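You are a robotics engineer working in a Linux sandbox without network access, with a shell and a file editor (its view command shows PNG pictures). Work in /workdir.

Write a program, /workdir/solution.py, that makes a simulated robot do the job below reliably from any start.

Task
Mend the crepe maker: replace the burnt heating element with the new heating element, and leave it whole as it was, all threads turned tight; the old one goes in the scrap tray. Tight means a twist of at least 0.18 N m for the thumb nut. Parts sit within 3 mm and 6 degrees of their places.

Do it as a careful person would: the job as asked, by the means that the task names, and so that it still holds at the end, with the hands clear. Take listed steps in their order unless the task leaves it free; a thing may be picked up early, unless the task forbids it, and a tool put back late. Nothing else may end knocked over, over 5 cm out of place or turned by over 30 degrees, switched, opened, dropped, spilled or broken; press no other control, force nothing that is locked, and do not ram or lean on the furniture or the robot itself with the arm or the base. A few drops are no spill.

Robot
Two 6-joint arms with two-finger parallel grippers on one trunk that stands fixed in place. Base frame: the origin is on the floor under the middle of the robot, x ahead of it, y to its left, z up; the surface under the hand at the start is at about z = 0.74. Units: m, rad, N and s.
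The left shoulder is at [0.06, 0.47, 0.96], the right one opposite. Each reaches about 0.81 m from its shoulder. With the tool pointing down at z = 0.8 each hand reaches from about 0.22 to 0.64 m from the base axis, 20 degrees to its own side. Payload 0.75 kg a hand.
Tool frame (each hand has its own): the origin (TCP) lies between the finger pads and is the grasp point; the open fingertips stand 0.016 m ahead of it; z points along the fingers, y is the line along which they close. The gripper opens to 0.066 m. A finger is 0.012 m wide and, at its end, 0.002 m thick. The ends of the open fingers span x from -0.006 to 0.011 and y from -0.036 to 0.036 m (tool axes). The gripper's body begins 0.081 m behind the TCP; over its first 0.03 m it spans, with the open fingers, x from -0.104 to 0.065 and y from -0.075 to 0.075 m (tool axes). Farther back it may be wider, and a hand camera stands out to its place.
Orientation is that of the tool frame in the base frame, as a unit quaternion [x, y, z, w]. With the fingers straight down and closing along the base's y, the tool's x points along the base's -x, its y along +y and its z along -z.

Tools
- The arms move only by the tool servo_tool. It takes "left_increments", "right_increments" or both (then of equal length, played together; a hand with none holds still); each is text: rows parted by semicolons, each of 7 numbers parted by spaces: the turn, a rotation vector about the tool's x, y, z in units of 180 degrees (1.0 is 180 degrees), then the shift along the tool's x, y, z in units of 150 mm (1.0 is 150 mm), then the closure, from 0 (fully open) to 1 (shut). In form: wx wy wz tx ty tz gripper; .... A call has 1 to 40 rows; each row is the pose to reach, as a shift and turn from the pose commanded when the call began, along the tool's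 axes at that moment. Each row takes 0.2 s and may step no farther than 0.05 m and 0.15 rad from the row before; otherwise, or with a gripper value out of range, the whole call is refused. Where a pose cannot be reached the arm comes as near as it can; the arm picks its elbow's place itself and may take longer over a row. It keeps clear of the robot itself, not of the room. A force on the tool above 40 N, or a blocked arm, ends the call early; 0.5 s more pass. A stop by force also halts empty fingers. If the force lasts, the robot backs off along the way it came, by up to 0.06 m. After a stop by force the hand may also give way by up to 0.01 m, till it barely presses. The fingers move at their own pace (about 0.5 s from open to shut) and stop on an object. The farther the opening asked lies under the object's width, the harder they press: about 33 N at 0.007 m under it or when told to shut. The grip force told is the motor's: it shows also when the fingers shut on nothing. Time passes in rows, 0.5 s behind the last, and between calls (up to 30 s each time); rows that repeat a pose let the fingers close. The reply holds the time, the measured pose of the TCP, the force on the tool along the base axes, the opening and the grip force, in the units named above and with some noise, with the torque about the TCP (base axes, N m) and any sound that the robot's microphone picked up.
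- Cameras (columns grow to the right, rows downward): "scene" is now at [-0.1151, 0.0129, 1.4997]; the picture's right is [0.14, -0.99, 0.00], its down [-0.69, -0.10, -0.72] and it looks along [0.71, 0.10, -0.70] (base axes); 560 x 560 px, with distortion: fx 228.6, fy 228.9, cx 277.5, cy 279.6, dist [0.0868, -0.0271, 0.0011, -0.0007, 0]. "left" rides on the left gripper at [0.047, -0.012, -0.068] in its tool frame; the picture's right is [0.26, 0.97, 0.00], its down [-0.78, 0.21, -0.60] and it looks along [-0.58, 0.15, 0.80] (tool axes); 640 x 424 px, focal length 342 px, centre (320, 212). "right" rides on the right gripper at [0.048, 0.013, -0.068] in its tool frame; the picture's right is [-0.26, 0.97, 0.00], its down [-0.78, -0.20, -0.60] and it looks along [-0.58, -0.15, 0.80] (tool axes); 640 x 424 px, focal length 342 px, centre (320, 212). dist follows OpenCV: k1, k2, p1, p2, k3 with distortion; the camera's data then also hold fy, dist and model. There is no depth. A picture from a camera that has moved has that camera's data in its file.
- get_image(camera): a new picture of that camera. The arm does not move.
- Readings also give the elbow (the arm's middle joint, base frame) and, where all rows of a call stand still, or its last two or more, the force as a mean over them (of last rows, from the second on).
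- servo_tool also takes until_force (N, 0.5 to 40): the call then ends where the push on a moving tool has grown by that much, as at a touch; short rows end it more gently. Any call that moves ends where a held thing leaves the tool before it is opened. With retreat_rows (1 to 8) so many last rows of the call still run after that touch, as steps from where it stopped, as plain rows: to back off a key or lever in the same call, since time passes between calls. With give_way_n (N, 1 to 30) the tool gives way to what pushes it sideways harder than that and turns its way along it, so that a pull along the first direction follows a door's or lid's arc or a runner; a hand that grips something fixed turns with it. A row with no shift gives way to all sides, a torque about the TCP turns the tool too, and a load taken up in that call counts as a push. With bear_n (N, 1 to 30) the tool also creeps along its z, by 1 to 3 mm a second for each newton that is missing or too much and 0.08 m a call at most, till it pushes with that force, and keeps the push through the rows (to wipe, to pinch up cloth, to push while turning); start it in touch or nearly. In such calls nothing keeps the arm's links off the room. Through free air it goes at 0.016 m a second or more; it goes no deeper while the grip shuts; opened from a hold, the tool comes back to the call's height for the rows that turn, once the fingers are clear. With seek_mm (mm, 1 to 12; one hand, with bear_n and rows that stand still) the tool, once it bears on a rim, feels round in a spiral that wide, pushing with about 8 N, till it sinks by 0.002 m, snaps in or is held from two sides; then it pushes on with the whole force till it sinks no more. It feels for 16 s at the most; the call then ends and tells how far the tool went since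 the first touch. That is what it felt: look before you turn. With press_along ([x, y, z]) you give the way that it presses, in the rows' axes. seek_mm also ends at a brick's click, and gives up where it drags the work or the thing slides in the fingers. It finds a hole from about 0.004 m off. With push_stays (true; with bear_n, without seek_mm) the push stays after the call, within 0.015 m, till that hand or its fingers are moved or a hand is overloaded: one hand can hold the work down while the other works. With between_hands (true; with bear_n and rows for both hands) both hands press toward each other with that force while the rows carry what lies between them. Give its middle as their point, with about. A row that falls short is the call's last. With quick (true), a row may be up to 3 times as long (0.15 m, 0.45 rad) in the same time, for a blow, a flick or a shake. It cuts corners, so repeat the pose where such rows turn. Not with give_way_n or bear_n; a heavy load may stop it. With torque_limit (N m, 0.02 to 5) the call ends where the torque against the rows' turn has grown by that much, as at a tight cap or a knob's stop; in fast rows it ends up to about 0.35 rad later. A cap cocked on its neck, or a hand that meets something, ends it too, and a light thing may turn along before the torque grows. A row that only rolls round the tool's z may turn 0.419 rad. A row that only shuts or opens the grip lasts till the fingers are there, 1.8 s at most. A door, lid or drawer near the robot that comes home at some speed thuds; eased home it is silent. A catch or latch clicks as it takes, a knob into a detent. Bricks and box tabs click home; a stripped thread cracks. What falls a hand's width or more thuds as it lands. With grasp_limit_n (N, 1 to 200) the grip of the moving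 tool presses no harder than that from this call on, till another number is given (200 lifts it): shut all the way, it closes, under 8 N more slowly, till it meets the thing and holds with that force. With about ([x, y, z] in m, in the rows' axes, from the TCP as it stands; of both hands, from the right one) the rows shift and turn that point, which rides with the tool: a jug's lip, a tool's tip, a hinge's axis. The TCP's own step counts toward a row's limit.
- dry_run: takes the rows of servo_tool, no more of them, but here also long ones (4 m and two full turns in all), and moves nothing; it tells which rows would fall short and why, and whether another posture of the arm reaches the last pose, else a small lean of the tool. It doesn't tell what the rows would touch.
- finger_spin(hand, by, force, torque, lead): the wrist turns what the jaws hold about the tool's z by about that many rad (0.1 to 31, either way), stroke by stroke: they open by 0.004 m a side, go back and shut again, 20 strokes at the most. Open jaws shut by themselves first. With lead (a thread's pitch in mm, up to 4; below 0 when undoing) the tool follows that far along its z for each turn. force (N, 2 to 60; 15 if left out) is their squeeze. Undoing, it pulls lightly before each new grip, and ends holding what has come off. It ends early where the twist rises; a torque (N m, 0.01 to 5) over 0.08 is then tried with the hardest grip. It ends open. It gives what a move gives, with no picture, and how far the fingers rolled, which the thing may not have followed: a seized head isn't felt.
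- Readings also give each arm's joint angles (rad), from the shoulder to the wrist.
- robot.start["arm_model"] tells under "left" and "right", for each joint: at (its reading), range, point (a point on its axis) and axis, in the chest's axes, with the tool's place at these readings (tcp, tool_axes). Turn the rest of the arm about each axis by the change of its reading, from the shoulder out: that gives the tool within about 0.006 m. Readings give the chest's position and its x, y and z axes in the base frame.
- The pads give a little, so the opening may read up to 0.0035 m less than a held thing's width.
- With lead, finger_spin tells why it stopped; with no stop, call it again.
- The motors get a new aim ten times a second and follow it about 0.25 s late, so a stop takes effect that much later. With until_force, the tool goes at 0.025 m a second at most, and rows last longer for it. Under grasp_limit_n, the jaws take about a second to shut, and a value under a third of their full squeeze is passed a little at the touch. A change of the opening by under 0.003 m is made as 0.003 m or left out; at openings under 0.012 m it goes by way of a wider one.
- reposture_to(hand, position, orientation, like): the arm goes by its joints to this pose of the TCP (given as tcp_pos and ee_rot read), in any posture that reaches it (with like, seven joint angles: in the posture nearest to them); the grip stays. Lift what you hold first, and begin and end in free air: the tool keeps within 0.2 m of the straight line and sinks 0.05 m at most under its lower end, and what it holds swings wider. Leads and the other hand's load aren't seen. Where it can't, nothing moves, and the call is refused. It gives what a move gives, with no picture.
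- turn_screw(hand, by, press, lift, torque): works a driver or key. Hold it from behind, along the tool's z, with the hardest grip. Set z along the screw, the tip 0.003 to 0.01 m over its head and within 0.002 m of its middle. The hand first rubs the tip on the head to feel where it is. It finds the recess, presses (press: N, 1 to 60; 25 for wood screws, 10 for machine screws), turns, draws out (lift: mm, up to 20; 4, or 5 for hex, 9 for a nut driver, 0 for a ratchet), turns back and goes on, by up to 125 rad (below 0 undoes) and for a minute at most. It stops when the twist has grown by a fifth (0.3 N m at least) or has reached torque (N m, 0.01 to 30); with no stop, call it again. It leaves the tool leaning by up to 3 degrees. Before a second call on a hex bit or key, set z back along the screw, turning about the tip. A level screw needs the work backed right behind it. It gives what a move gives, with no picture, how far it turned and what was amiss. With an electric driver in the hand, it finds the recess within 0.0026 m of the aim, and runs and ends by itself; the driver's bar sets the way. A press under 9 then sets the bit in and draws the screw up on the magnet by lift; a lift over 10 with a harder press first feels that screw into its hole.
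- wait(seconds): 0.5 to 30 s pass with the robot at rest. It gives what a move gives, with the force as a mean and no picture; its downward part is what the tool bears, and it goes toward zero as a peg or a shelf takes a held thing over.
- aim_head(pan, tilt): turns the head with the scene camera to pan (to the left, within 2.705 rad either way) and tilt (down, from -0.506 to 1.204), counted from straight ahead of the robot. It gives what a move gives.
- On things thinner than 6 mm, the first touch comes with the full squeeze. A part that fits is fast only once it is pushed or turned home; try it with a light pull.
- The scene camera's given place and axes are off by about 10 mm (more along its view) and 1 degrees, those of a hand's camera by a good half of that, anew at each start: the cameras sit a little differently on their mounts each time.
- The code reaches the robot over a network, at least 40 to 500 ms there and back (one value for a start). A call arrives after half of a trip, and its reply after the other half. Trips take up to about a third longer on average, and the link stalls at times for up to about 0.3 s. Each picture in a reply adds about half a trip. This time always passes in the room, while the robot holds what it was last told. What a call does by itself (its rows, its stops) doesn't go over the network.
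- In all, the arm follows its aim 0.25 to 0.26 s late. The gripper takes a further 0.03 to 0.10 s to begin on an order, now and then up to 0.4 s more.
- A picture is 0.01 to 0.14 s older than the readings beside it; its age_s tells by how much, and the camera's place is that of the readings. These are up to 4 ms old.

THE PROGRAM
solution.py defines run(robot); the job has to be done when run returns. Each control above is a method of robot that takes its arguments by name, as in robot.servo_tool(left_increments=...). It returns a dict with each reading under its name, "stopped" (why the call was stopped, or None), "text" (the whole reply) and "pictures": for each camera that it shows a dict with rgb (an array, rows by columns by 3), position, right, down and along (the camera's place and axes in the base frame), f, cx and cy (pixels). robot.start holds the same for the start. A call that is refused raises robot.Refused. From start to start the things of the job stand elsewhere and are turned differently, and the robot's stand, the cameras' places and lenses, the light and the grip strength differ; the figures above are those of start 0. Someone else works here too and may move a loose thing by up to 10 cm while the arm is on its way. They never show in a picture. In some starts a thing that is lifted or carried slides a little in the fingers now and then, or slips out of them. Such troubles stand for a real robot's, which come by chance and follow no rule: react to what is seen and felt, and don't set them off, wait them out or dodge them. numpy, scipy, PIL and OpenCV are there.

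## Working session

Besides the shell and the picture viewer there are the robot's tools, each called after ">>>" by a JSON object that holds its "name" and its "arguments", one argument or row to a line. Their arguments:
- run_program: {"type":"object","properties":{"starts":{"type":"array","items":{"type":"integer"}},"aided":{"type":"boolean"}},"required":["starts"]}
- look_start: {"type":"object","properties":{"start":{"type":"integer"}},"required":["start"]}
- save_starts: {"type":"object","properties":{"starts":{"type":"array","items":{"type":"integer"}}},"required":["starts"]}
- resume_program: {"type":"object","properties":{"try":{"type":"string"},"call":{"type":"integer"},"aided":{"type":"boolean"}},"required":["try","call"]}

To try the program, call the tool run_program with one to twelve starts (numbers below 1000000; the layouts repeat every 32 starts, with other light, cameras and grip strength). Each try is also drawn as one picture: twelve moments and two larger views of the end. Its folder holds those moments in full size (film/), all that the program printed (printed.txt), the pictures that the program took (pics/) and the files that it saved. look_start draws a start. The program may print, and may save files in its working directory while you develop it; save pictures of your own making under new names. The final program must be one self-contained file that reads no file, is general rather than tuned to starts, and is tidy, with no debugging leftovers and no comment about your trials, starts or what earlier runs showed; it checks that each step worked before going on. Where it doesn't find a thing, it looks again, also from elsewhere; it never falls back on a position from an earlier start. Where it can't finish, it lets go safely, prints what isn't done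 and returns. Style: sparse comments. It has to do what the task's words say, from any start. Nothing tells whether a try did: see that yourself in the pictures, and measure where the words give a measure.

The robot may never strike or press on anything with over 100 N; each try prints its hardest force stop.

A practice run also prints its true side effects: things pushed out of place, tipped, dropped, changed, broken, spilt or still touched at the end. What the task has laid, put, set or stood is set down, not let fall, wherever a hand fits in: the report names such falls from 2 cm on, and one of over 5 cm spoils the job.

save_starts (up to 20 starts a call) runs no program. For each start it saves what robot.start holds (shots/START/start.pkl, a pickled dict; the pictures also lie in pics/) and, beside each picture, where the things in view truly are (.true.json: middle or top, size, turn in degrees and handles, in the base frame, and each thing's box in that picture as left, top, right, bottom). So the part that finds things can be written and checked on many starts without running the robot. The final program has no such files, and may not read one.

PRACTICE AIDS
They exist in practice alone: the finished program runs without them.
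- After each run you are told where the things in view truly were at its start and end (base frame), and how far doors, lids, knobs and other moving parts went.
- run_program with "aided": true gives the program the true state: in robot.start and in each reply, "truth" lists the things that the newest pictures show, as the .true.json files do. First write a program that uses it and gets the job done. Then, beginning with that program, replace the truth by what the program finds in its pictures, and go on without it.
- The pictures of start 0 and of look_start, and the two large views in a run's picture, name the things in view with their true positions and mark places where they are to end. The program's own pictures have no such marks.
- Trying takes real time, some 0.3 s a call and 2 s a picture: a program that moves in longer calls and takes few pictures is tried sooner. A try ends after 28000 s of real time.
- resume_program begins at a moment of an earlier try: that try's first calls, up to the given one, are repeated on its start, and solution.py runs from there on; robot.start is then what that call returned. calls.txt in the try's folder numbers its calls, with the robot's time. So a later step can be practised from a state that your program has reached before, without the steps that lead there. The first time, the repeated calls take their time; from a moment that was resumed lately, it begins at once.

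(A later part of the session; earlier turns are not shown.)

```bash
cd /workdir/dev; ls; wc -l src/*; cat src/50_planner.py
```

```text
ba.py
base0.py
base1.py
build.sh
buildd.sh
buildf.sh
devdrop.py
devflip.py
devhead.py
devrun.py
e.py
ecommon.py
exp.sh
final.sh
fing.py
fric.py
inner.py
inner2.py
k.py
kerr.py
kerr2.py
kin.py
lay.py
lg.sh
lib.py
mk.pkl
mk.py
mont.py
rep.sh
sim.py
simall.sh
src
src_old
src_v2
src_v3
src_v4
src_v4_bak
src_v5
src_v6
src_v7
src_v8
src_v9
stiff.py
sub.py
t1.py
t10.py
t11.py
t12.py
t13.py
t14.py
t15.py
t16.py
t17.py
t18.py
t19.py
t2.py
t20.py
t21.py
t22.py
t23.py
t24.py
t25.py
t26.py
t27.py
t28.py
t29.py
t3.py
t30.py
t31.py
t32.py
t33.py
t34.py
t35.py
t36.py
t37.py
t38.py
t39.py
t4.py
t40.py
t5.py
t6.py
t7.py
t8.py
t9.py
tab.py
tab2.py
tables.pkl
unused.py
vm.py
x1.py
xbody.py
z.py
    88 src/00_head.py
    50 src/10_kin.py
   323 src/20_vision.py
   148 src/30_shapes.py
   345 src/40_arm.py
    77 src/45_table.py
   236 src/50_planner.py
   242 src/55_looking.py
   390 src/60_handling.py
   119 src/65_nuts.py
   371 src/70_job.py
    23 src/90_run.py
  2412 total


# ---------------------------------------------------------------- the parts, and where they can be held and laid

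PAD = np.array([0.0026, 0, 0.016])
CLEAR = TABLE + 0.19
TRUNK = 0.175
HAND_BOXES = np.array([[(-104, -75, -160), (70, 75, -81)], [(-35, -60, -81), (75, 60, -45)]]) * MM
HAND_CORNERS = np.array([(x, y, hi[2]) for lo, hi in HAND_BOXES for x in (lo[0], hi[0]) for y in (lo[1], hi[1])])
HAND_RIM = np.array([(x, y, -0.09) for x in (-0.104, -0.02, 0.07) for y in (-0.075, 0, 0.075)])
MAKER_FOOT = patch(147, -117, 117)
MAKER_SHADE = np.vstack([MAKER_FOOT, patch(177, -28, 28)])


def tips(p, yaw=0.0, pitch=0.0):
    return down(p, yaw, pitch) @ tf(-PAD)


def raised(T):
    return up(max(0.0, CLEAR - T[2, 3])) @ T


def opening_for(width, spare=1.0):
    return width + min(0.008 + 0.01 * min(spare, 1), 0.8 * width)


def finger_points(opening):
    P = np.vstack([finger_corners(min(opening, OPEN), back) for back in range(0, 61, 15)]) * MM
    return np.vstack([P, P * (1, -1, 1)])


def bearing(arm, point):
    return np.arctan2(*(point - shoulder(arm.side))[1::-1])


class Part:
    """A part: the room it needs on the table, its seat in the maker, where it is held and its size there (mm)."""

    def __init__(self, name, shape, foot, seat=ORIGIN, spot=ORIGIN, size=ORIGIN, alike=1, pitches=(), weight=0.0):
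        self.name, self.shape, self.foot, self.weight, self.middle = name, shape, foot, weight, MIDDLES[shape]
        self.seat, self.spot, self.size = tf(np.array(seat) * MM), np.array(spot) * MM, np.array(size) * MM
        self.width, self.heart = self.size[1], np.maximum(self.spot, (-1, -1, 0.005))
        self.turns = [rz(2 * np.pi * k / alike) for k in range(alike)]
        yaws = (0, np.pi) if alike == 1 else (0,)
        self.upright = [tips(self.spot, yaw) for yaw in yaws]
        self.grips = self.upright + [tips(self.heart, yaw, pitch) for pitch in pitches for yaw in yaws]
        self.pose, self.park = None, None
        self.fitted, self.astray = True, False

    @property
    def centre(self):
        return apply(self.pose, self.middle)

    def span(self, grip):
        """Its width between the fingers."""
        return self.size[np.abs(grip[:3, 1]).argmax()]

    def rest(self, pose):
        """The attitude in which it comes to rest from a pose."""
        return max(RESTS[self.shape], key=lambda A: A[2, :3] @ pose[2, :3])

    def tumbled(self, pose):
        return self.rest(pose)[2, 2] < 0.9

    def variants(self, pose):
        """A pose; for a round part, those that are the same to it and have the y axis level."""
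        if self.shape is not NUT:
            return [pose]
        yaws = np.arange(12) * np.pi / 6 if abs(pose[2, 2]) > 0.94 else [np.arctan2(pose[1, 2], pose[0, 2])]
        return [flat(*apply(pose, self.middle), yaw) @ ry(tilt_of(pose)) @ tf(-self.middle) for yaw in yaws]

    def on_top(self, pose):
        """A pose, raised if it reaches under the table's top."""
        return up(max(0.0, TABLE - self.shape.cloud(pose)[:, 2].min())) @ pose

    def grounded(self, attitude, core=None):
        """The pose, relative to a place on the table, in which the part (or its core) touches it in this attitude."""
        T = tf(w=rotvec(attitude)) @ tf(-self.middle)
        return up(-(core or self.shape).cloud(T)[:, 2].min()) @ T


class Planner:
    def __init__(self, robot):
        self.rig = Rig(robot)
        self.arms = self.left, self.right = self.rig.left, self.rig.right
        self.plate = Part('plate', PLATE, np.vstack([hoops(20, 50, 80, 109), patch(177, -35, 35)]), (0, 0, 72.5),
                          (167, 0, 29.5), (19.5, 55.4, 20.4), weight=5.2)
        self.nuts = [Part(name + ' thumb nut', NUT, hoops(14, 32), (x, 0, z), (0, 0, 10), (27, 27, 18),
                          alike=12, pitches=(0.3, 0.6, -0.3))
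                     for name, x, z in (('left', -130, 109), ('right', 130, 109), ('inner', 0, 84.4))]
        self.bar = Part('clamp bar', BAR, np.vstack([patch(80, -10, 10), patch(15, -28, 28)]), (0, 0, 74.4), (0, 0, 3),
                        (160, 20, 10), pitches=(0.3, -0.3, 0.6))
        self.old, self.new = (Part(name + ' element', ELEMENT, np.vstack([hoops(74), patch(20, -105, -47)]), (0, 0, 66),
                                   (0, -75, 11), (39.8, 25.7, 24), pitches=(0.2, 0.35, 0.5, 0.6, 0.7, -0.3, -0.6))
                              for name in ('burnt', 'new'))
        for element in (self.old, self.new):
            element.grips += [tips(element.heart, np.pi / 2, pitch) for pitch in (0.35, 0.55, 0.7)]
        self.tray = Part('scrap tray', TRAY, patch(110, -108, 108), alike=4)
        self.new.fitted = self.tray.fitted = False
        self.parts = [self.plate, self.new, self.old, self.bar, *self.nuts, self.tray]
        self.table, self.home, self.makers = None, None, {}

    def seat(self, part):
        return self.rig.anchor @ part.seat

    def maker(self, parts=None):
        """The shape of the housing with these parts, or with those that are fitted now."""
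        parts = tuple(p for p in self.parts if p.fitted) if parts is None else tuple(parts)
        if parts not in self.makers:
            self.makers[parts] = Shape().join(HOUSING)
            for part in parts:
                self.makers[parts].join(part.shape, part.seat[:3, 3])
        return self.makers[parts]

    def lying(self, *besides):
        return [p for p in self.parts if not p.fitted and p.pose is not None and p not in besides
                and all(arm.load is not p for arm in self.arms)]

    def things(self, *besides):
        """The shapes and poses of the maker and of the parts that lie about."""
        return [(self.maker(), self.rig.anchor)] + [(p.shape, p.pose) for p in self.lying(self.tray, *besides)]

    def footprints(self, *besides):
        return [apply(self.rig.anchor, MAKER_SHADE)] + [apply(p.pose, p.foot) for p in self.lying(*besides)]

    def can(self, arm, T, spare=1.0, things=(), opening=OPEN):
        """Whether a hand can come down to T, clear of the trunk, the table, what stands on it and these things."""
        if not arm.reaches(T, raised(T), raised(T @ up(-0.035)), (T + raised(T)) / 2, spare=spare):
            return False
        if norm(apply(T, -(HAND + 0.04) * Z)[:2]) < TRUNK:
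            return False
        fingers = finger_points(opening)
        if apply(T, np.vstack([fingers, HAND_CORNERS]))[:, 2].min() < TABLE + 0.5 * MM:
            return False
        if self.table.room[cells(apply(T, HAND_RIM))].min() < 0.012 * spare:
            return False
        for shape, P in things:
            if np.any(shape.distance(apply(inv(P) @ T, fingers)) < spare * (0.005 - 0.15 * fingers[:, 2])):
                return False
            Q = shape.cloud(inv(T) @ P)
            if any(((Q > lo - 0.012 * spare) & (Q < hi + 0.012 * spare)).all(1).any() for lo, hi in HAND_BOXES):
                return False
        return True

    def holdable(self, arm, part, P, grip, spare=1.0, M=None):
        """Of the poses that are all the same as P for this part, the one that suits the wrist best, or None."""
        cover = [] if part in (self.bar, self.nuts[2]) else [self.plate, *self.nuts[:2]]
        things = self.things(part) if M is None else [(self.maker(cover), M)]
        poses = sorted((P @ turn for turn in part.turns), key=lambda Q: abs(np.nan_to_num(arm.solve(Q @ grip)[5])))
        opening = opening_for(part.span(grip), spare)
        return next((Q for Q in poses if self.can(arm, Q @ grip, spare, things, opening)), None)

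    def grips_at(self, arm, part, P, grips=None, spare=1.0, M=None):
        grips = part.grips if grips is None else grips
        return [G for G in grips if self.holdable(arm, part, P, G, spare, M) is not None]

    def handle_grip(self, arm, *places, M=None, spare=1.0):
        """How a hand can hold its handle of the plate at all of these places, or None."""
        things = [(HOUSING, self.rig.anchor if M is None else M)]
        for pitch in (0.2, 0.35, 0.5, 0.62, 0.72):
            grip = tips(self.plate.spot * (-arm.side, 1, 1), np.pi * (arm.side < 0), pitch)
            if all(self.can(arm, P @ grip, spare, things) for P in places):
                return grip
        return None

    def room_beside(self, taken):
        mask = np.zeros(GRID.shape[:2], bool)
        mask[cells(np.vstack(taken))] = True
        return np.minimum(distances(mask), self.table.room)

    def free_places(self, foot, near, yaws, taken, gap, overhang=0.0, reach=0.4):
        """Level poses at which a footprint is clear of the points taken, the nearest and the first yaws first."""
        room, middles = self.room_beside(taken), GRID[::3, ::3].reshape(-1, 3)
        middles = middles[(norm(middles[:, :2] - near) < reach) & self.table.over(middles)]
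        found = []
        for k, yaw in enumerate(yaws):
            P = middles[:, None] + apply(rz(yaw), foot)
            free = middles[self.table.over(P, overhang).all(1) & (room[cells(P)].min(1) > gap)]
            found += [(cost + 0.004 * k, *p, yaw) for cost, p in zip(norm(free[:, :2] - near), free)]
        return (flat(*row[1:]) for row in sorted(found))

    def plate_park(self, M, spare=1.0):
        """Where both hands can set the plate down, to the right of the maker at M."""
        seat = M @ self.plate.seat
        if any(self.handle_grip(arm, seat, M=M, spare=spare) is None for arm in self.arms):
            return None
        taken = [apply(M, MAKER_FOOT)] + [apply(p.pose, p.foot) for p in self.lying(self.plate, self.new)]
        near, yaws = (self.table.low[0] + 0.12, M[1, 3] - 0.44), np.array([-90, -82, -98, -74, -106]) * DEG
        places = (P for overhang in (0.012, 0.03, 0.05)
                  for P in self.free_places(self.plate.foot, near, yaws, taken, 0.014, overhang, 0.25))
        return next((P for P in places if all(self.handle_grip(arm, seat, P, M=M, spare=spare) is not None
                                              for arm in self.arms)), None)

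    def parks(self, M, spare, stray=None):
        """Places for a stray part and for all that still have to be laid aside while the maker stands at M, or None."""
        found, beside = {}, apply(M, (-0.2, 0, 0))[:2]
        if self.plate.fitted and self.old.fitted:
            found[self.plate] = self.plate_park(M, spare)
            if found[self.plate] is None:
                return None
        wanted = [p for p in (self.new, self.old, self.bar, *self.nuts)
                  if p.park is None or p is stray or (p.fitted and self.old.fitted)]
        for part in wanted:
            others = {**{p: p.pose for p in self.lying(*wanted)}, **found}
            taken = [apply(M, MAKER_SHADE)] + [apply(P, p.foot) for p, P in others.items()]
            yaws = np.array([-90, 90, 0, 180, -45, 135, 45, -135][:8 // len(part.turns) or 1]) * DEG
            overhang = -0.03 * spare * (part.shape is NUT)
            places = self.free_places(part.foot, beside, yaws, taken, 0.01 + 0.006 * spare, overhang)
            found[part] = next((P for P in places if self.grips_at(self.left, part, P, part.grips[:1], spare, M)), None)
            if found[part] is None:
                return None
        return found

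    def plan_parks(self, stray=None):
        parks = next(filter(None, (self.parks(self.rig.anchor, spare, stray) for spare in (1.0, 0.7, 0.4))), {})
        for part, place in parks.items():
            part.park = place
        log('parks', {p.name: mmdeg(P)[[0, 1, 5]].tolist() for p, P in parks.items()})
        if self.plate.park is None:
            raise Trouble('there is no room to lay the parts aside')

    def workable(self, M, spare):
        nuts = [tips((M @ nut.seat)[:3, 3], yaw_of(M)) for nut in self.nuts]
        return all(self.can(self.left, T, spare) for T in nuts) and self.parks(M, spare) is not None

    def bench(self):
        """A pose of the maker, before the left arm, that leaves leeway for the work."""
        front, left = self.table.low[0], self.table.high[1]
        near = (front + 0.14 - 0.2 * max(0, front - 0.25), np.clip(left - 0.46, 0.19, 0.235))
        yaws = np.array([-97, -90, -104]) * DEG
        places = list(self.free_places(MAKER_FOOT, near, yaws, self.footprints()[1:], 0.01, 0.018, 0.1))
        for spare in (1.3, 0.9, 0.5):
            for M in places[:4] + places[4:100:8]:
                if self.workable(M, spare):
                    return M
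        return None
```

```bash
cd /workdir/dev; cat src/40_arm.py
```

```text
# ---------------------------------------------------------------- the robot

class Trouble(Exception):
    pass


FRICTION = np.array([5, 9, 7, 4, 3, 6]) * 1e-3
SLACK = np.array([0, 20, 0, 0, 0, 6]) * 1e-3
STIFFNESS = np.array([75, 180, 180, 50, 130, 20])
ARM_DOUBT = [0.02, 0.012, 0.018, 0.05, 0.04, 0.05] + [0.7 * MM] * 3 + [0.2 * DEG] * 3
OPEN = 0.066


def closure(opening):
    return float(np.clip(1 - opening / OPEN, 0, 1))


class Rig:
    def __init__(self, robot):
        self.robot, self.now = robot, robot.start
        self.state = np.zeros(24)
        self.doubt = np.diag(np.square(ARM_DOUBT * 2 + [0] * 6))
        self.anchor = np.eye(4)
        self.left, self.right = Arm(self, 'left', 0), Arm(self, 'right', 12)

    def call(self, tool, **arguments):
        self.now = {**self.now, **getattr(self.robot, tool)(**arguments)}
        return self.now

    def set_anchor(self, T):
        """Takes a thing that stands level at a known height, somewhere near T, as the mark to learn from."""
        self.anchor = flat(*T[:2, 3], TABLE, yaw_of(T))
        self.doubt[24:], self.doubt[:, 24:] = 0, 0
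        self.doubt[24:, 24:] = np.diag(np.square([0.05, 0.05, 0.5 * MM, 0.1 * DEG, 0.1 * DEG, 0.3]))

    def picture(self, camera):
        return Picture(self.call('get_image', camera=camera)['pictures'][camera])

    def play(self, aims, free=False, **options):
        """Plays a list of commanded poses and finger openings for each arm. False if it was cut short."""
        count = max(len(steps) for steps in aims.values())
        aims = {arm: arm.script(steps, count) for arm, steps in aims.items()}
        for k in range(0, count, 40):
            before = {arm: arm.q for arm in aims}
            rows = {arm.name + '_increments': arm.rows(path[k:k + 40]) for arm, path in aims.items()}
            reply = self.call('servo_tool', **rows, **options)
            cut = bool(reply['stopped']) or 'out of reach' in reply['text']
            for arm, path in aims.items():
                arm.aim = path[k:k + 40][-1][0]
                if cut:
                    arm.aim = arm.read_pose()
                elif free and k + 40 >= count:
                    arm.rebase(before[arm])
            lost = [part for part in map(Arm.lost_load, aims) if part]
            if lost:
                raise Trouble('the %s has slipped out of the fingers' % lost[0].name)
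            if cut:
                return False
        return True

    def move(self, aims, free=False):
        if not self.play(aims, free):
            raise Trouble('a move was cut short (%s)' % (self.now['stopped'] or 'out of reach'))

    def ease(self, *arms):
        """Stops pressing."""
        self.play({arm: [blend(arm.aim, arm.read_pose(), t) for t in (0.5, 1)] for arm in arms})


class Arm:
    """One arm. Poses are true ones: what the joints read, corrected by what the camera has shown."""

    def __init__(self, rig, name, first):
        self.rig, self.name, self.side, self.first = rig, name, SIDE[name], first
        self.aim = self.read_pose()
        self.grip = closure(self.opening)
        self.mount = MOUNT[name]
        self.way = np.zeros(6)
        self.load, self.carried, self.span = None, np.eye(4), 0.0
        self.views = 0

    @property
    def error(self):
        """Offsets of the six joints and of the camera's mount."""
        return self.rig.state[self.first:self.first + 12]

    def read(self, what):
        return self.rig.now[self.name + '_' + what]

    def read_pose(self):
        return tf(self.read('tcp_pos'), Rotation.from_quat(self.read('ee_rot')).as_rotvec())

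    @property
    def opening(self):
        return self.read('opening')

    def joints_of(self, T):
        q = inverse(self.side, T)
        read = np.delete(self.read('joint angles'), 2)
        return q if np.abs(q - read).max() < 0.1 else read

    @property
    def q(self):
        return self.joints_of(self.read_pose())

    def true(self, q):
        return forward(self.side, q + self.error[:6])

    @property
    def pose(self):
        return self.true(self.q)

    @property
    def load_pose(self):
        return self.camera(self.q) @ self.carried

    def placing(self, P):
        """The tool pose that brings the load to the pose P."""
        return P @ inv(self.load_pose) @ self.pose

    def solve(self, T):
        return inverse(self.side, T) - self.error[:6]

    def reaches(self, *poses, spare=0.0):
        q, margin = np.array([self.solve(T) for T in poses]), spare * np.array([0.1, 0.1, 0.45, 0.1, 0.1, 0.1])
        return bool(np.all(q > LOW + margin) and np.all(q < HIGH - margin))

    def holds(self, width):
        return abs(self.opening - width) < 0.0045

    def lost_load(self):
        part = self.load
        if part and self.grip == 1 and self.opening < self.span - 0.006:
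            part.pose, part.astray, self.load = self.load_pose, True, None
            return part
        return None

    def sag(self, q):
        """How far the joints have to be led to bear the load."""
        return jacobian(self.side, q)[2] * self.load.weight / STIFFNESS if self.load and self.load.weight else 0.0

    def lead(self):
        return self.joints_of(self.aim) - self.q - self.sag(self.q)

    def rebase(self, before):
        """After a move through free air the command can only be a friction's breadth from the joints."""
        q, lead = self.q, np.clip(self.lead(), -1.4 * FRICTION, 1.4 * FRICTION)
        self.aim = forward(self.side, q + self.sag(q) + np.where(np.abs(q - before) > 0.012, self.way * FRICTION, lead))

    def script(self, steps, count):
        aim, out = self.aim, []
        for step in steps:
            if np.ndim(step):
                aim = step
            else:
                self.grip = closure(step)
            out.append((aim, self.grip))
        return out + out[-1:] * (count - len(out))

    def rows(self, script):
        back = inv(self.aim)
        return '; '.join(' '.join('%.6f' % v for v in (*rotvec(back @ T) / np.pi, *(back @ T)[:3, 3] / 0.15, grip))
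                         for T, grip in script)

    def aims(self, joints):
        """Commands that lead each joint by its friction, so that the tool follows the path."""
        q, lead, out = self.q, np.clip(self.lead(), -2 * FRICTION, 2 * FRICTION), []
        for target in joints:
            moves = np.abs(target - q) > 2.5e-3
            self.way = np.where(moves, np.sign(target - q), self.way)
            lead = np.where(moves, self.way * FRICTION, lead)
            q = np.where(moves, target, q)
            out.append(forward(self.side, q + lead + self.sag(q)))
        return out

    def straight(self, A, B, step):
        move = twist(inv(A) @ B)
        n = int(max(norm(move[:3]) / step, norm(move[3:]) / 0.1)) + 1
        return [self.solve(blend(A, B, k / n)) for k in range(1, n + 1)]

    def arc(self, A, B):
        """Joints from pose A to pose B: straight for a load if the arm can, else an arc that never dips below both.
        A long roll is made first, by itself."""
        a, b = self.solve(A), self.solve(B)
        n = int(max(np.abs(b - a)[:5].max() / 0.09, norm((B - A)[:3, 3]) / 0.03)) + 1
        excess = b[5] - a[5] - np.clip(b[5] - a[5], -0.06 * n - 0.3, 0.06 * n + 0.3)
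        rolls = int(np.ceil(abs(excess) / 0.39))
        joints = [a + np.eye(6)[5] * excess * k / rolls for k in range(rolls + 1)] if rolls else []
        a = a + np.eye(6)[5] * excess
        middle = apply(inv(self.pose) @ self.load_pose, self.load.middle) if self.load else np.zeros(3)
        for n in range(n, 99):
            poses = [self.true(a + (b - a) * k / n) for k in range(n + 1)]
            line = np.linspace(apply(poses[0], middle), apply(B, middle), n + 1)
            direct = [tf(p - apply(T, middle)) @ T for p, T in zip(line, poses)]
            if self.load and self.reaches(*direct, spare=-0.3):
                poses = direct
            else:
                poses = [self.above(T, min(A[2, 3], B[2, 3])) for T in poses]
            steps = np.array([twist(inv(S) @ T) for S, T in zip(poses, poses[1:])])
            if norm(steps[:, :3]).max() < 0.033 and norm(steps[:, 3:]).max() < 0.115:
                break
        return joints + [self.solve(T) for T in poses[1:]]

    def checked(self, joints):
        if np.isnan(joints).any() or (np.abs(np.clip(joints[-1], LOW, HIGH) - joints[-1]) > 0.1).any():
            raise Trouble('a pose is out of reach of the %s arm' % self.name)
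        return self.aims(joints)

    def eased(self, joints):
        """Slows a fast path at its end, so that the arm does not run past it."""
        last = joints[-1] - ([self.q] + joints)[-2]
        fast = np.abs(last[:5]).max() > 0.028
        return self.checked(joints[:-1] + [joints[-1] - last * k for k in ((0.5, 0.17, 0) if fast else [0])])

    def path(self, poses, step=0.02):
        return self.eased([q for A, B in zip([self.pose] + list(poses), poses) for q in self.straight(A, B, step)])

    def above(self, T, height):
        """The pose T raised to a height, or as far as the arm reaches."""
        poses = (up(share * max(0, height - T[2, 3])) @ T for share in (1, 0.85, 0.7, 0.5, 0.25))
        return next((P for P in poses if self.reaches(P, spare=-0.3)), T)

    def route(self, T, height=0.0):
        """Up, across with the tool no lower than height, and down."""
        A, B = self.above(self.pose, height), self.above(T, height)
        self.checked([self.solve(A), self.solve(B)])
        return self.eased(self.straight(self.pose, A, 0.03) * int(height > self.pose[2, 3]) + self.arc(A, B)
                          + self.straight(B, T, 0.03) * int(height > T[2, 3]))

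    def swing(self, T, height=0.0):
        self.rig.move({self: self.route(T, height)}, free=True)

    def line(self, *poses, step=0.02, free=True):
        self.rig.move({self: self.path(poses, step)}, free)

    def fingers(self, opening):
        self.rig.play({self: [opening]})

    def joint_steps(self, point, shift, turn=None):
        """Steps of the shoulder and the wrist that shift a point held by the hand and turn it about the vertical."""
        J = jacobian(self.side, self.q + self.error[:6])
        J = np.vstack([J[:3] + np.cross(J[3:].T, point - self.pose[:3, 3]).T, J[5]])
        used, wanted = ([1, 3, 4], shift) if turn is None else ([1, 3, 4, 5], np.r_[shift, turn])
        steps = np.zeros(6)
        steps[used] = np.linalg.solve(J[:len(used), used], wanted)
        return steps

    def nudged(self, steps):
        """Commands for small steps of single joints; one that turns back first takes up its slack."""
        way = np.where(steps != 0, np.sign(steps), self.way)
        start, self.way = self.joints_of(self.aim) + (way - self.way) / 2 * SLACK, way
        n = int(np.abs(steps).max() / 0.012) + 1
        return [forward(self.side, start + steps * k / n) for k in range(1, n + 1)]

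    def braced(self, T, force):
        """The joints to command so that the tool stands at T while it exerts a force."""
        q = self.solve(T)
        return q + jacobian(self.side, q)[:3].T @ force / STIFFNESS

    def compliance(self):
        """How far the tool gives way to level forces."""
        J = jacobian(self.side, self.q)[:2]
        return J / STIFFNESS @ J.T

    def pressing(self, T, force):
        return forward(self.side, self.braced(T, force))

    def settle(self, T, tolerance=1.8 * MM):
        for _ in range(2):
            miss = (self.pose - T)[:3, 3]
            if norm(miss) < tolerance:
                return
            if miss[2] > 4 * MM and self.read('force')[2] > 12:
                raise Trouble('the fingers have come down on something')
            self.line(T)

    def approach(self, T):
        """Lines up with the pose T and goes there along the fingers."""
        x, y, z = apply(inv(T), self.pose[:3, 3])
        if np.hypot(x, y) > 6 * MM:
            self.line(T @ up(z), step=0.012)
        self.line(*[T @ up(max(z, -0.025))] * int(np.hypot(x, y) > 3 * MM), T, step=0.012)
        self.settle(T)

    # the camera

    def camera(self, q):
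        return self.true(q) @ tf(self.error[6:9], self.error[9:]) @ self.mount

    def look(self, mask=True):
        pic = self.rig.picture(self.name)
        pic.q = self.q
        pic.pose = self.camera(pic.q)
        if mask:
            mask_fingers(pic, self.mount, self.opening)
        return pic

    def view(self, target, distance, yaw, pitch=0.0, row=0.25):
        """The tool pose that shows a point above the middle of the picture."""
        T = down((0, 0, 0), yaw, pitch)
        return tf(np.asarray(target) - apply(T @ self.mount, unit(np.array([0, -row, 1])) * distance)) @ T

    def find_mount(self):
        """Finds where the camera sits, from the fingers' outline at two openings."""
        prior, spread = inv(MOUNT[self.name]), np.array([4 * MM] * 3 + [0.4 * DEG] * 3)
        stiff = np.diag(spread ** -2)
        for opening in (OPEN, 0.036):
            self.fingers(opening)
            pic, shape = self.look(mask=False), fingers_shape(self.opening)
            starts = swing(pic, shape, prior, zooms=(0.88, 0.94, 1, 1.06, 1.12), keep=8) if opening == OPEN else [prior]
            fit = max((refine(pic, shape, T, stiff, prior=prior) for T in starts), key=lambda f: f.count)
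            log('mount %.2f' % fit.share, mmdeg(MOUNT[self.name] @ fit.T))
            if fit.share < 0.8:
                self.fingers(OPEN)
                return False
            prior, stiff = fit.T, stiff + fit.info
        self.mount = inv(prior)
        self.fingers(OPEN)
        return True

    def learn(self, pic, fit, creep=0.0):
        """Kalman update of the arms' offsets and the anchor's pose from a view of the anchor."""
        rig = self.rig
        P, joints = rig.doubt, np.arange(6) + self.first
        P[joints, joints] += 0.7e-3 ** 2
        P[[24, 25, 29], [24, 25, 29]] += np.square([1, 1, 6]) * creep ** 2
        state, anchor = rig.state, rig.anchor

        def residual(x):
            rig.state = state + x[:24]
            return twist(inv(fit.T) @ inv(self.camera(pic.q)) @ anchor @ tf(x[24:27], x[27:]))

        R = 4 * np.linalg.inv(fit.info + np.eye(6)) + np.diag(np.square([0.2 * MM] * 3 + [0.1 * DEG] * 3))
        x = np.zeros(30)
        for _ in range(2):
            r = residual(x)
            H = np.array([(residual(x + 1e-5 * e) - r) / 1e-5 for e in np.eye(30)]).T
            K = P @ H.T @ np.linalg.inv(H @ P @ H.T + R)
            x = K @ (H @ x - r)
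        rig.state, rig.anchor = state + x[:24], anchor @ tf(x[24:27], x[27:])
        rig.doubt = P - K @ H @ P
        self.views += 1
        pic.pose = self.camera(pic.q)
```

```bash
cd /workdir/dev; cat src/70_job.py
```

```text
# ---------------------------------------------------------------- the job

EAR = 0.13
PLUG_MOUTH, BAR_MOUTHS, PLATE_MOUTH = 11 * MM, (23.5 * MM, 11.5 * MM), 19.5 * MM
OVER_STUDS = 0.07


def ears(M):
    return apply(M, [(-EAR, 0, 0), (EAR, 0, 0)])


def towed(M, g, goal):
    """The poses that the maker takes while its ear on the side g is drawn straight to goal."""
    ear, tail, way = apply(M, (g * EAR, 0, 0)), apply(M, (-g * 0.2, 0, 0)), []
    for p in np.linspace(ear, goal, int(norm(goal - ear) / 0.012) + 2)[1:]:
        ahead = unit(p - tail)
        tail = p - (0.2 + EAR) * ahead
        way.append(flat(*(p - EAR * ahead), np.arctan2(g * ahead[1], g * ahead[0])))
    return way


class Job(Nuts):
    def prepare(self):
        for arm in self.arms:
            arm.grip = 0.0
        self.rig.move({arm: arm.route(down((0.36, 0.42 * arm.side, 0.97))) for arm in self.arms}, free=True)
        for arm in self.arms:
            for x, y in ((0.3, 0.3), (0.34, 0.55), (0.25, 0.45)):
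                if arm.find_mount():
                    break
                arm.swing(down((x, y * arm.side, 0.97), 0.6 * arm.side))
        self.find_maker()
        self.home = self.rig.anchor
        self.survey(self.new, self.tray)

    # sliding the maker

    def tow_plan(self, goal, futile, spare):
        """Which hand is to take which ear, how, and where to draw it, to bring the maker nearer to goal."""
        M = self.rig.anchor
        room = self.room_beside(self.footprints()[1:])
        least = min(room[cells(apply(P, MAKER_FOOT))].min() for P in (M, goal))
        misses = dict(zip((-1, 1), ears(goal) - ears(M)))
        for share, g in ((s, g) for s in (1, 0.7, 0.4) for g in sorted(misses, key=lambda g: -norm(misses[g]))):
            end = apply(M, (g * EAR, 0, 0)) + share * misses[g]
            way = towed(M, g, end)
            foot = np.array([apply(P, MAKER_FOOT) for P in way])
            if (norm(share * misses[g]) < 0.014 or room[cells(foot)].min() < min(least - 0.004, 0.008)
                    or not self.table.over(foot, 0.05).all()):
                continue
            for pitch, arm in ((p, arm) for p in np.arange(0, 0.65, 0.1) for arm in self.arms):
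                x = g * (EAR - 0.012 * pitch * (g != arm.side))
                grip = tips((x, 0, 0.106), np.pi * (arm.side < 0), pitch) @ up(0.007)
                first, last = M @ grip, way[-1] @ grip
                if (arm, g) not in futile and arm.reaches(first, raised(first), last, raised(last), spare=spare):
                    return arm, g, grip, end
        return None

    def haul(self, arm, way):
        """Follows a way against the maker's friction, pulling harder while the hand stays short of its end."""
        ahead = unit((way[-1] - arm.pose)[:2, 3])
        pull = np.r_[min(16, 0.025 / (ahead @ arm.compliance() @ ahead)) * ahead, 3]
        joints = [arm.braced(T, pull * min(1, k / 4)) for k, T in enumerate(way + way[-1:] * 2, 1)]
        for _ in range(4):
            going = self.rig.play({arm: arm.checked(joints)})
            short = (way[-1] - arm.pose)[:2, 3]
            say('tow', arm.name, np.round(pull, 1), np.round(short * 1e3), arm.read('force'), arm.opening)
            if not going or short @ ahead < 0.007 or norm(np.array(arm.read('force'))) > 33:
                return
            more = np.r_[np.linalg.solve(arm.compliance(), short), 0]
            more *= min(1, 8 / norm(more))
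            joints, pull = [arm.braced(way[-1], pull + more * t) for t in (0.3, 0.6, 0.85, 1)], pull + more

    def tow(self, arm, g, grip, end):
        self.alone(arm)
        arm.grip = closure(0.056)
        arm.swing(self.rig.anchor @ grip @ up(-0.045), CLEAR)
        self.see(arm, need=True)
        M = self.rig.anchor
        arm.approach(M @ grip)
        arm.fingers(0)
        if not arm.holds(0.0355):
            raise Trouble('the fingers missed the ear of the plate')
        self.haul(arm, [up(0.002) @ P @ grip for P in towed(M, g, end)])
        self.rig.ease(arm)
        arm.fingers(0.056)
        self.rig.set_anchor(towed(M, g, np.r_[apply(arm.pose, PAD)[:2], TABLE])[-1])
        arm.line(arm.pose @ up(-0.045))
        target = apply(self.rig.anchor, (0.06 * g, 0, 0.1))
        if not (self.face(arm, target, 0.27) and self.see(arm, moved=True).maker_seen):
            self.find_maker()

    def off_by(self, goal):
        return norm(ears(goal) - ears(self.rig.anchor)).max()

    def slide(self, goal, good_enough):
        futile = []
        for _ in range(7):
            log('slide', mmdeg(self.rig.anchor), mmdeg(goal))
            if good_enough():
                return
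            plan, before = self.tow_plan(goal, futile, 0.7) or self.tow_plan(goal, futile, 0.35), self.rig.anchor
            if plan is None:
                return
            self.tow(*plan)
            if self.off_by(before) < 0.008:
                futile.append(plan[:2])

    def draw_near(self):
        """Slides the maker to where the left hand reaches all of it from above and both hands reach its handles."""
        if not self.workable(self.rig.anchor, 0.8):
            bench = self.bench()
            if bench is None:
                raise Trouble('there is no room to work on the maker')
            self.slide(bench, lambda: self.off_by(bench) < 0.06 and self.workable(self.rig.anchor, 0.8))
            self.survey()
        self.plan_parks()
        for distance, turn in ((0.3, 0.0), (0.2, 0.5)):
            if self.face(self.right, apply(self.rig.anchor, (0.1, 0, 0.1)), distance, turn):
                self.see(self.right)

    def make_room(self, part):
        """Slides the maker away from a part that lies too close to it to be taken."""
        M = self.rig.anchor
        x, y, z = apply(inv(M), part.centre)
        way = -np.sign(x) * X if abs(x) - 0.03 > abs(y) else -np.sign(y) * Y
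        goal = M @ tf(0.045 * way)
        if self.plate.fitted and z < 0.08 and max(abs(x), abs(y)) < 0.26:
            self.slide(goal, lambda: self.off_by(goal) < 0.02)

    def slide_back(self):
        self.slide(self.home, lambda: self.off_by(self.home) < 0.024)
        if self.off_by(self.home) >= 0.05:
            raise Trouble('the maker is not back where it stood')

    # the plate

    @property
    def holes(self):
        return {arm: np.array([-arm.side * EAR, 0, 0.031]) for arm in self.arms}

    def handle_grips(self, other_end):
        """For each hand, how it can hold the plate both where it is and at the other end, or None."""
        plate = self.plate
        if plate.astray:
            self.search(plate)
            self.rest(*self.arms)
        if plate.fitted:
            plate.pose = self.seat(plate)
        plate.pose = plate.pose @ rz(np.pi * (plate.pose[1, 0] > 0))
        options = {arm: [self.handle_grip(arm, plate.pose, other_end, spare=s) for s in (1.0, 0.6, 0.2)]
                   for arm in self.arms}
        return {arm: next((G for G in options[arm] if G is not None), None) for arm in self.arms[::-1]}

    def drag_plate(self):
        """Slides the plate over the table to its park, with whichever hand reaches it."""
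        plate = self.plate
        for arm, grip in self.handle_grips(plate.park).items():
            if grip is not None:
                self.take(arm, plate, grip)
                over = up(max(0.0, plate.pose[2, 3] - TABLE) + MM) @ plate.park
                arm.line(arm.placing(over), step=0.01)
                return self.let_go(arm)
        raise Trouble('the plate is out of reach')

    def take_plate(self, other_end):
        """Takes the plate by both handles, each hand after its own look."""
        plate, seen = self.plate, {}
        if any(grip is None for grip in self.handle_grips(other_end).values()) and not plate.fitted:
            self.drag_plate()
        for arm, grip in self.handle_grips(other_end).items():
            if grip is None:
                raise Trouble('a handle of the plate is out of reach')
            arm.grip = 0.0
            over = plate.pose @ grip @ up(-0.035)
            arm.swing(over @ up(-0.035 * arm.reaches(over @ up(-0.035))), CLEAR)
            for hover in (arm.line, arm.settle):
                pic = self.see(arm, need=plate.fitted)
                if plate.fitted:
                    plate.pose = self.seat(plate)
                elif not self.spot(arm, pic, plate, reach=40):
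                    self.lose(plate, 'where it was')
                hover(plate.pose @ grip @ up(-0.021))
            arm.approach(plate.pose @ grip)
            seen[arm] = plate.pose
        self.rig.play({arm: [0.0] for arm in self.arms})
        if not all(arm.holds(plate.width) for arm in self.arms):
            raise Trouble('the fingers missed a handle of the plate')
        for arm in self.arms:
            self.attach(arm, plate, seen[arm])

    def carry_plate(self, place, hover):
        """Lifts the plate over the studs, carries it and brings it down to hover over a place."""
        P, top = self.borne(self.holes), self.seat(self.plate)[2, 3] + OVER_STUDS
        if P[2, 3] < top - 0.01:
            self.bring(self.holes, up(0.022) @ P)
        for Q, step in ((flat(*P[:2, 3], top, yaw_of(P)), 0.018), (flat(*place[:2, 3], top, yaw_of(place)), 0.022),
                        (up(hover) @ place, 0.018)):
            self.bring(self.holes, Q, step=step)
            for arm in self.arms:
                self.see(arm)
            log('plate', mmdeg(self.borne(self.holes)), [arm.read('force') for arm in self.arms])

    def leave_plate(self, place):
        self.bring(self.holes, up(-0.002) @ place, free=False)
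        self.plate.pose = self.borne(self.holes)
        log('plate down', mmdeg(inv(place) @ self.plate.pose), [arm.read('force') for arm in self.arms])
        self.rig.ease(*self.arms)
        for arm in self.arms:
            arm.load = None
        self.rig.play({arm: [OPEN] for arm in self.arms})
        self.rig.move({arm: arm.path([arm.pose @ up(-0.04)]) for arm in self.arms}, free=True)

    def park_plate(self):
        plate = self.plate
        self.carry_plate(plate.park, 0.014)
        self.leave_plate(plate.park)
        plate.astray = not self.spot(self.left, self.left.look(), plate)

    def plate_off(self):
        if self.plate.fitted and not self.workable(self.rig.anchor, 0.4):
            self.draw_near()
        self.take_plate(self.plate.park)
        self.park_plate()

    def plate_on(self):
        plate = self.plate
        self.take_plate(self.seat(plate))
        self.carry_plate(self.seat(plate), PLATE_MOUTH + 0.022)
        self.slip_on(self.holes, PLATE_MOUTH, deep=True)
        self.leave_plate(self.seat(plate))
        plate.fitted, plate.astray = True, False
        for arm in self.arms:
            self.check_seated(arm, plate)

    # the inside

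    def remove(self, part):
        """Takes a part out of the maker and lays it aside."""
        arm = self.left
        self.look_up(part)
        if part.fitted:
            self.plan_parks()
            if part.shape is NUT:
                self.unscrew(part)
            else:
                part.pose = self.seat(part)
                self.take(arm, part, part.grips[0])
                if part is self.old:
                    self.unplug()
                arm.line(up(0.03) @ arm.pose, step=0.008, free=False)
                self.lift(arm, 0.02)
            self.lay(arm, [part.park])
        self.stow(part)

    def unplug(self):
        arm, P = self.left, self.left.pose
        for force in (12, 20, 28, 36, 44, 52):
            self.rig.move({arm: [blend(arm.aim, arm.pressing(P, force * Z), t) for t in (0.5, 1)]})
            say('pull', force, arm.read('force'), np.round((arm.pose - P)[:3, 3] * 1e3, 1))
            if (arm.pose - P)[2, 3] > 0.005:
                return
        raise Trouble('the burnt element does not come out')

    def plug_in(self):
        arm, new = self.left, self.new
        self.offer(new, self.seat(new), PLUG_MOUTH + 0.01)
        self.slip_on({arm: new.spot}, PLUG_MOUTH, oriented=True)
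        P, gap = arm.placing(self.seat(new)), np.inf
        for force in (8, 16, 24, 30, 35):
            self.rig.play({arm: [blend(arm.aim, arm.pressing(P, -force * Z), t) for t in (0.33, 0.66, 1)]})
            self.see(arm)
            say('push', force, arm.read('force'), np.round(self.offset(arm, new.spot) * 1e3, 1), extra(self.rig.now))
            before, gap = gap, self.offset(arm, new.spot)[2]
            if force > 20 and before - 0.7 * MM < gap < 3.5 * MM:
                return self.leave_seated(arm)
        raise Trouble('the new element does not go home')

    def bar_on(self):
        arm, bar = self.left, self.bar
        self.offer(bar, self.seat(bar), BAR_MOUTHS[0])
        for mouth in BAR_MOUTHS:
            self.slip_on({arm: ORIGIN}, mouth, oriented=True)
        self.bring({arm: ORIGIN}, up(-MM) @ self.seat(bar), free=False)
        self.leave_seated(arm)

    def screw_on(self, nut):
        self.look_up(nut)
        if not nut.fitted:
            self.perch(nut)
        self.tighten(nut)

    def scrap(self):
        for _ in range(5):
            self.search(self.tray)
            self.ready(self.old)
            inside = apply(inv(self.tray.pose) @ self.old.pose, np.vstack([hoops(76), patch(20, -88, -62)]))
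            say('in tray', np.abs(inside).max(0))
            if np.all(np.abs(inside) < (0.109, 0.109, 0.016)):
                return
            self.transfer(self.old, self.tray_places())
        raise Trouble('the burnt element does not lie inside the tray')

    def steps(self):
        left, right, inner = self.nuts
        return [('find the maker and the parts', self.prepare),
                ('draw the maker within reach', self.draw_near),
                ('lay the new element ready', lambda: self.stow(self.new)),
                ('take the left thumb nut off', lambda: self.remove(left)),
                ('take the right thumb nut off', lambda: self.remove(right)),
                ('lift the plate off', self.plate_off),
                ('take the inner thumb nut off', lambda: self.remove(inner)),
                ('take the clamp bar off', lambda: self.remove(self.bar)),
                ('pull the burnt element out', lambda: self.remove(self.old)),
                ('plug the new element in', self.plug_in),
                ('put the clamp bar back', self.bar_on),
                ('screw the inner thumb nut tight', lambda: self.screw_on(inner)),
                ('put the plate back', self.plate_on),
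                ('screw the left thumb nut tight', lambda: self.screw_on(left)),
                ('screw the right thumb nut tight', lambda: self.screw_on(right)),
                ('lay the burnt element in the scrap tray', self.scrap),
                ('slide the maker back', self.slide_back)]

    # mishaps

    def set_down(self, arms):
        """Puts what the hands hold down at its park or, failing that, where it is."""
        part = arms[0].load
        try:
            if len(arms) == 2:
                return self.park_plate()
            if part is not self.plate:
                if arms[0].pose[2, 3] < CLEAR - 0.03:
                    self.lift(arms[0])
                P = arms[0].load_pose
                taken = self.footprints() + [apply(P, part.foot)]
                free = self.free_places(part.foot, P[:2, 3], np.arange(6) * np.pi / 3, taken, 0.015)
                return self.lay(arms[0], [part.park] * int(norm((P - part.park)[:2, 3]) > 0.04) + list(free)[:300:3])
        except Trouble as trouble:
            print(trouble)
        if any(arm.load for arm in arms):
            self.let_go(*(arm for arm in arms if arm.load))

    def clear_hands(self):
        """Stops pressing, sets down what is held, and lifts the hands clear."""
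        self.rig.ease(*self.arms)
        for arm in self.arms:
            if not arm.load and arm.grip == 1 and arm.opening > 0.004:
                arm.fingers(arm.opening + 0.014)
            if not arm.load and arm.pose[2, 3] < CLEAR - 0.01:
                back = arm.pose @ up(-0.03 * arm.reaches(arm.pose @ up(-0.03)))
                self.rig.play({arm: arm.path([back, arm.above(back, CLEAR)])})
        holders = [arm for arm in self.arms if arm.load]
        if holders:
            self.set_down(holders)

    def recover(self):
        self.clear_hands()
        part, self.hemmed_in = self.hemmed_in, None
        if part:
            self.make_room(part)
        if self.maker_missed:
            self.find_maker()
            if self.plate.fitted and self.old.fitted:
                self.draw_near()

    def retire(self):
        self.clear_hands()
        self.rest(*self.arms)
```

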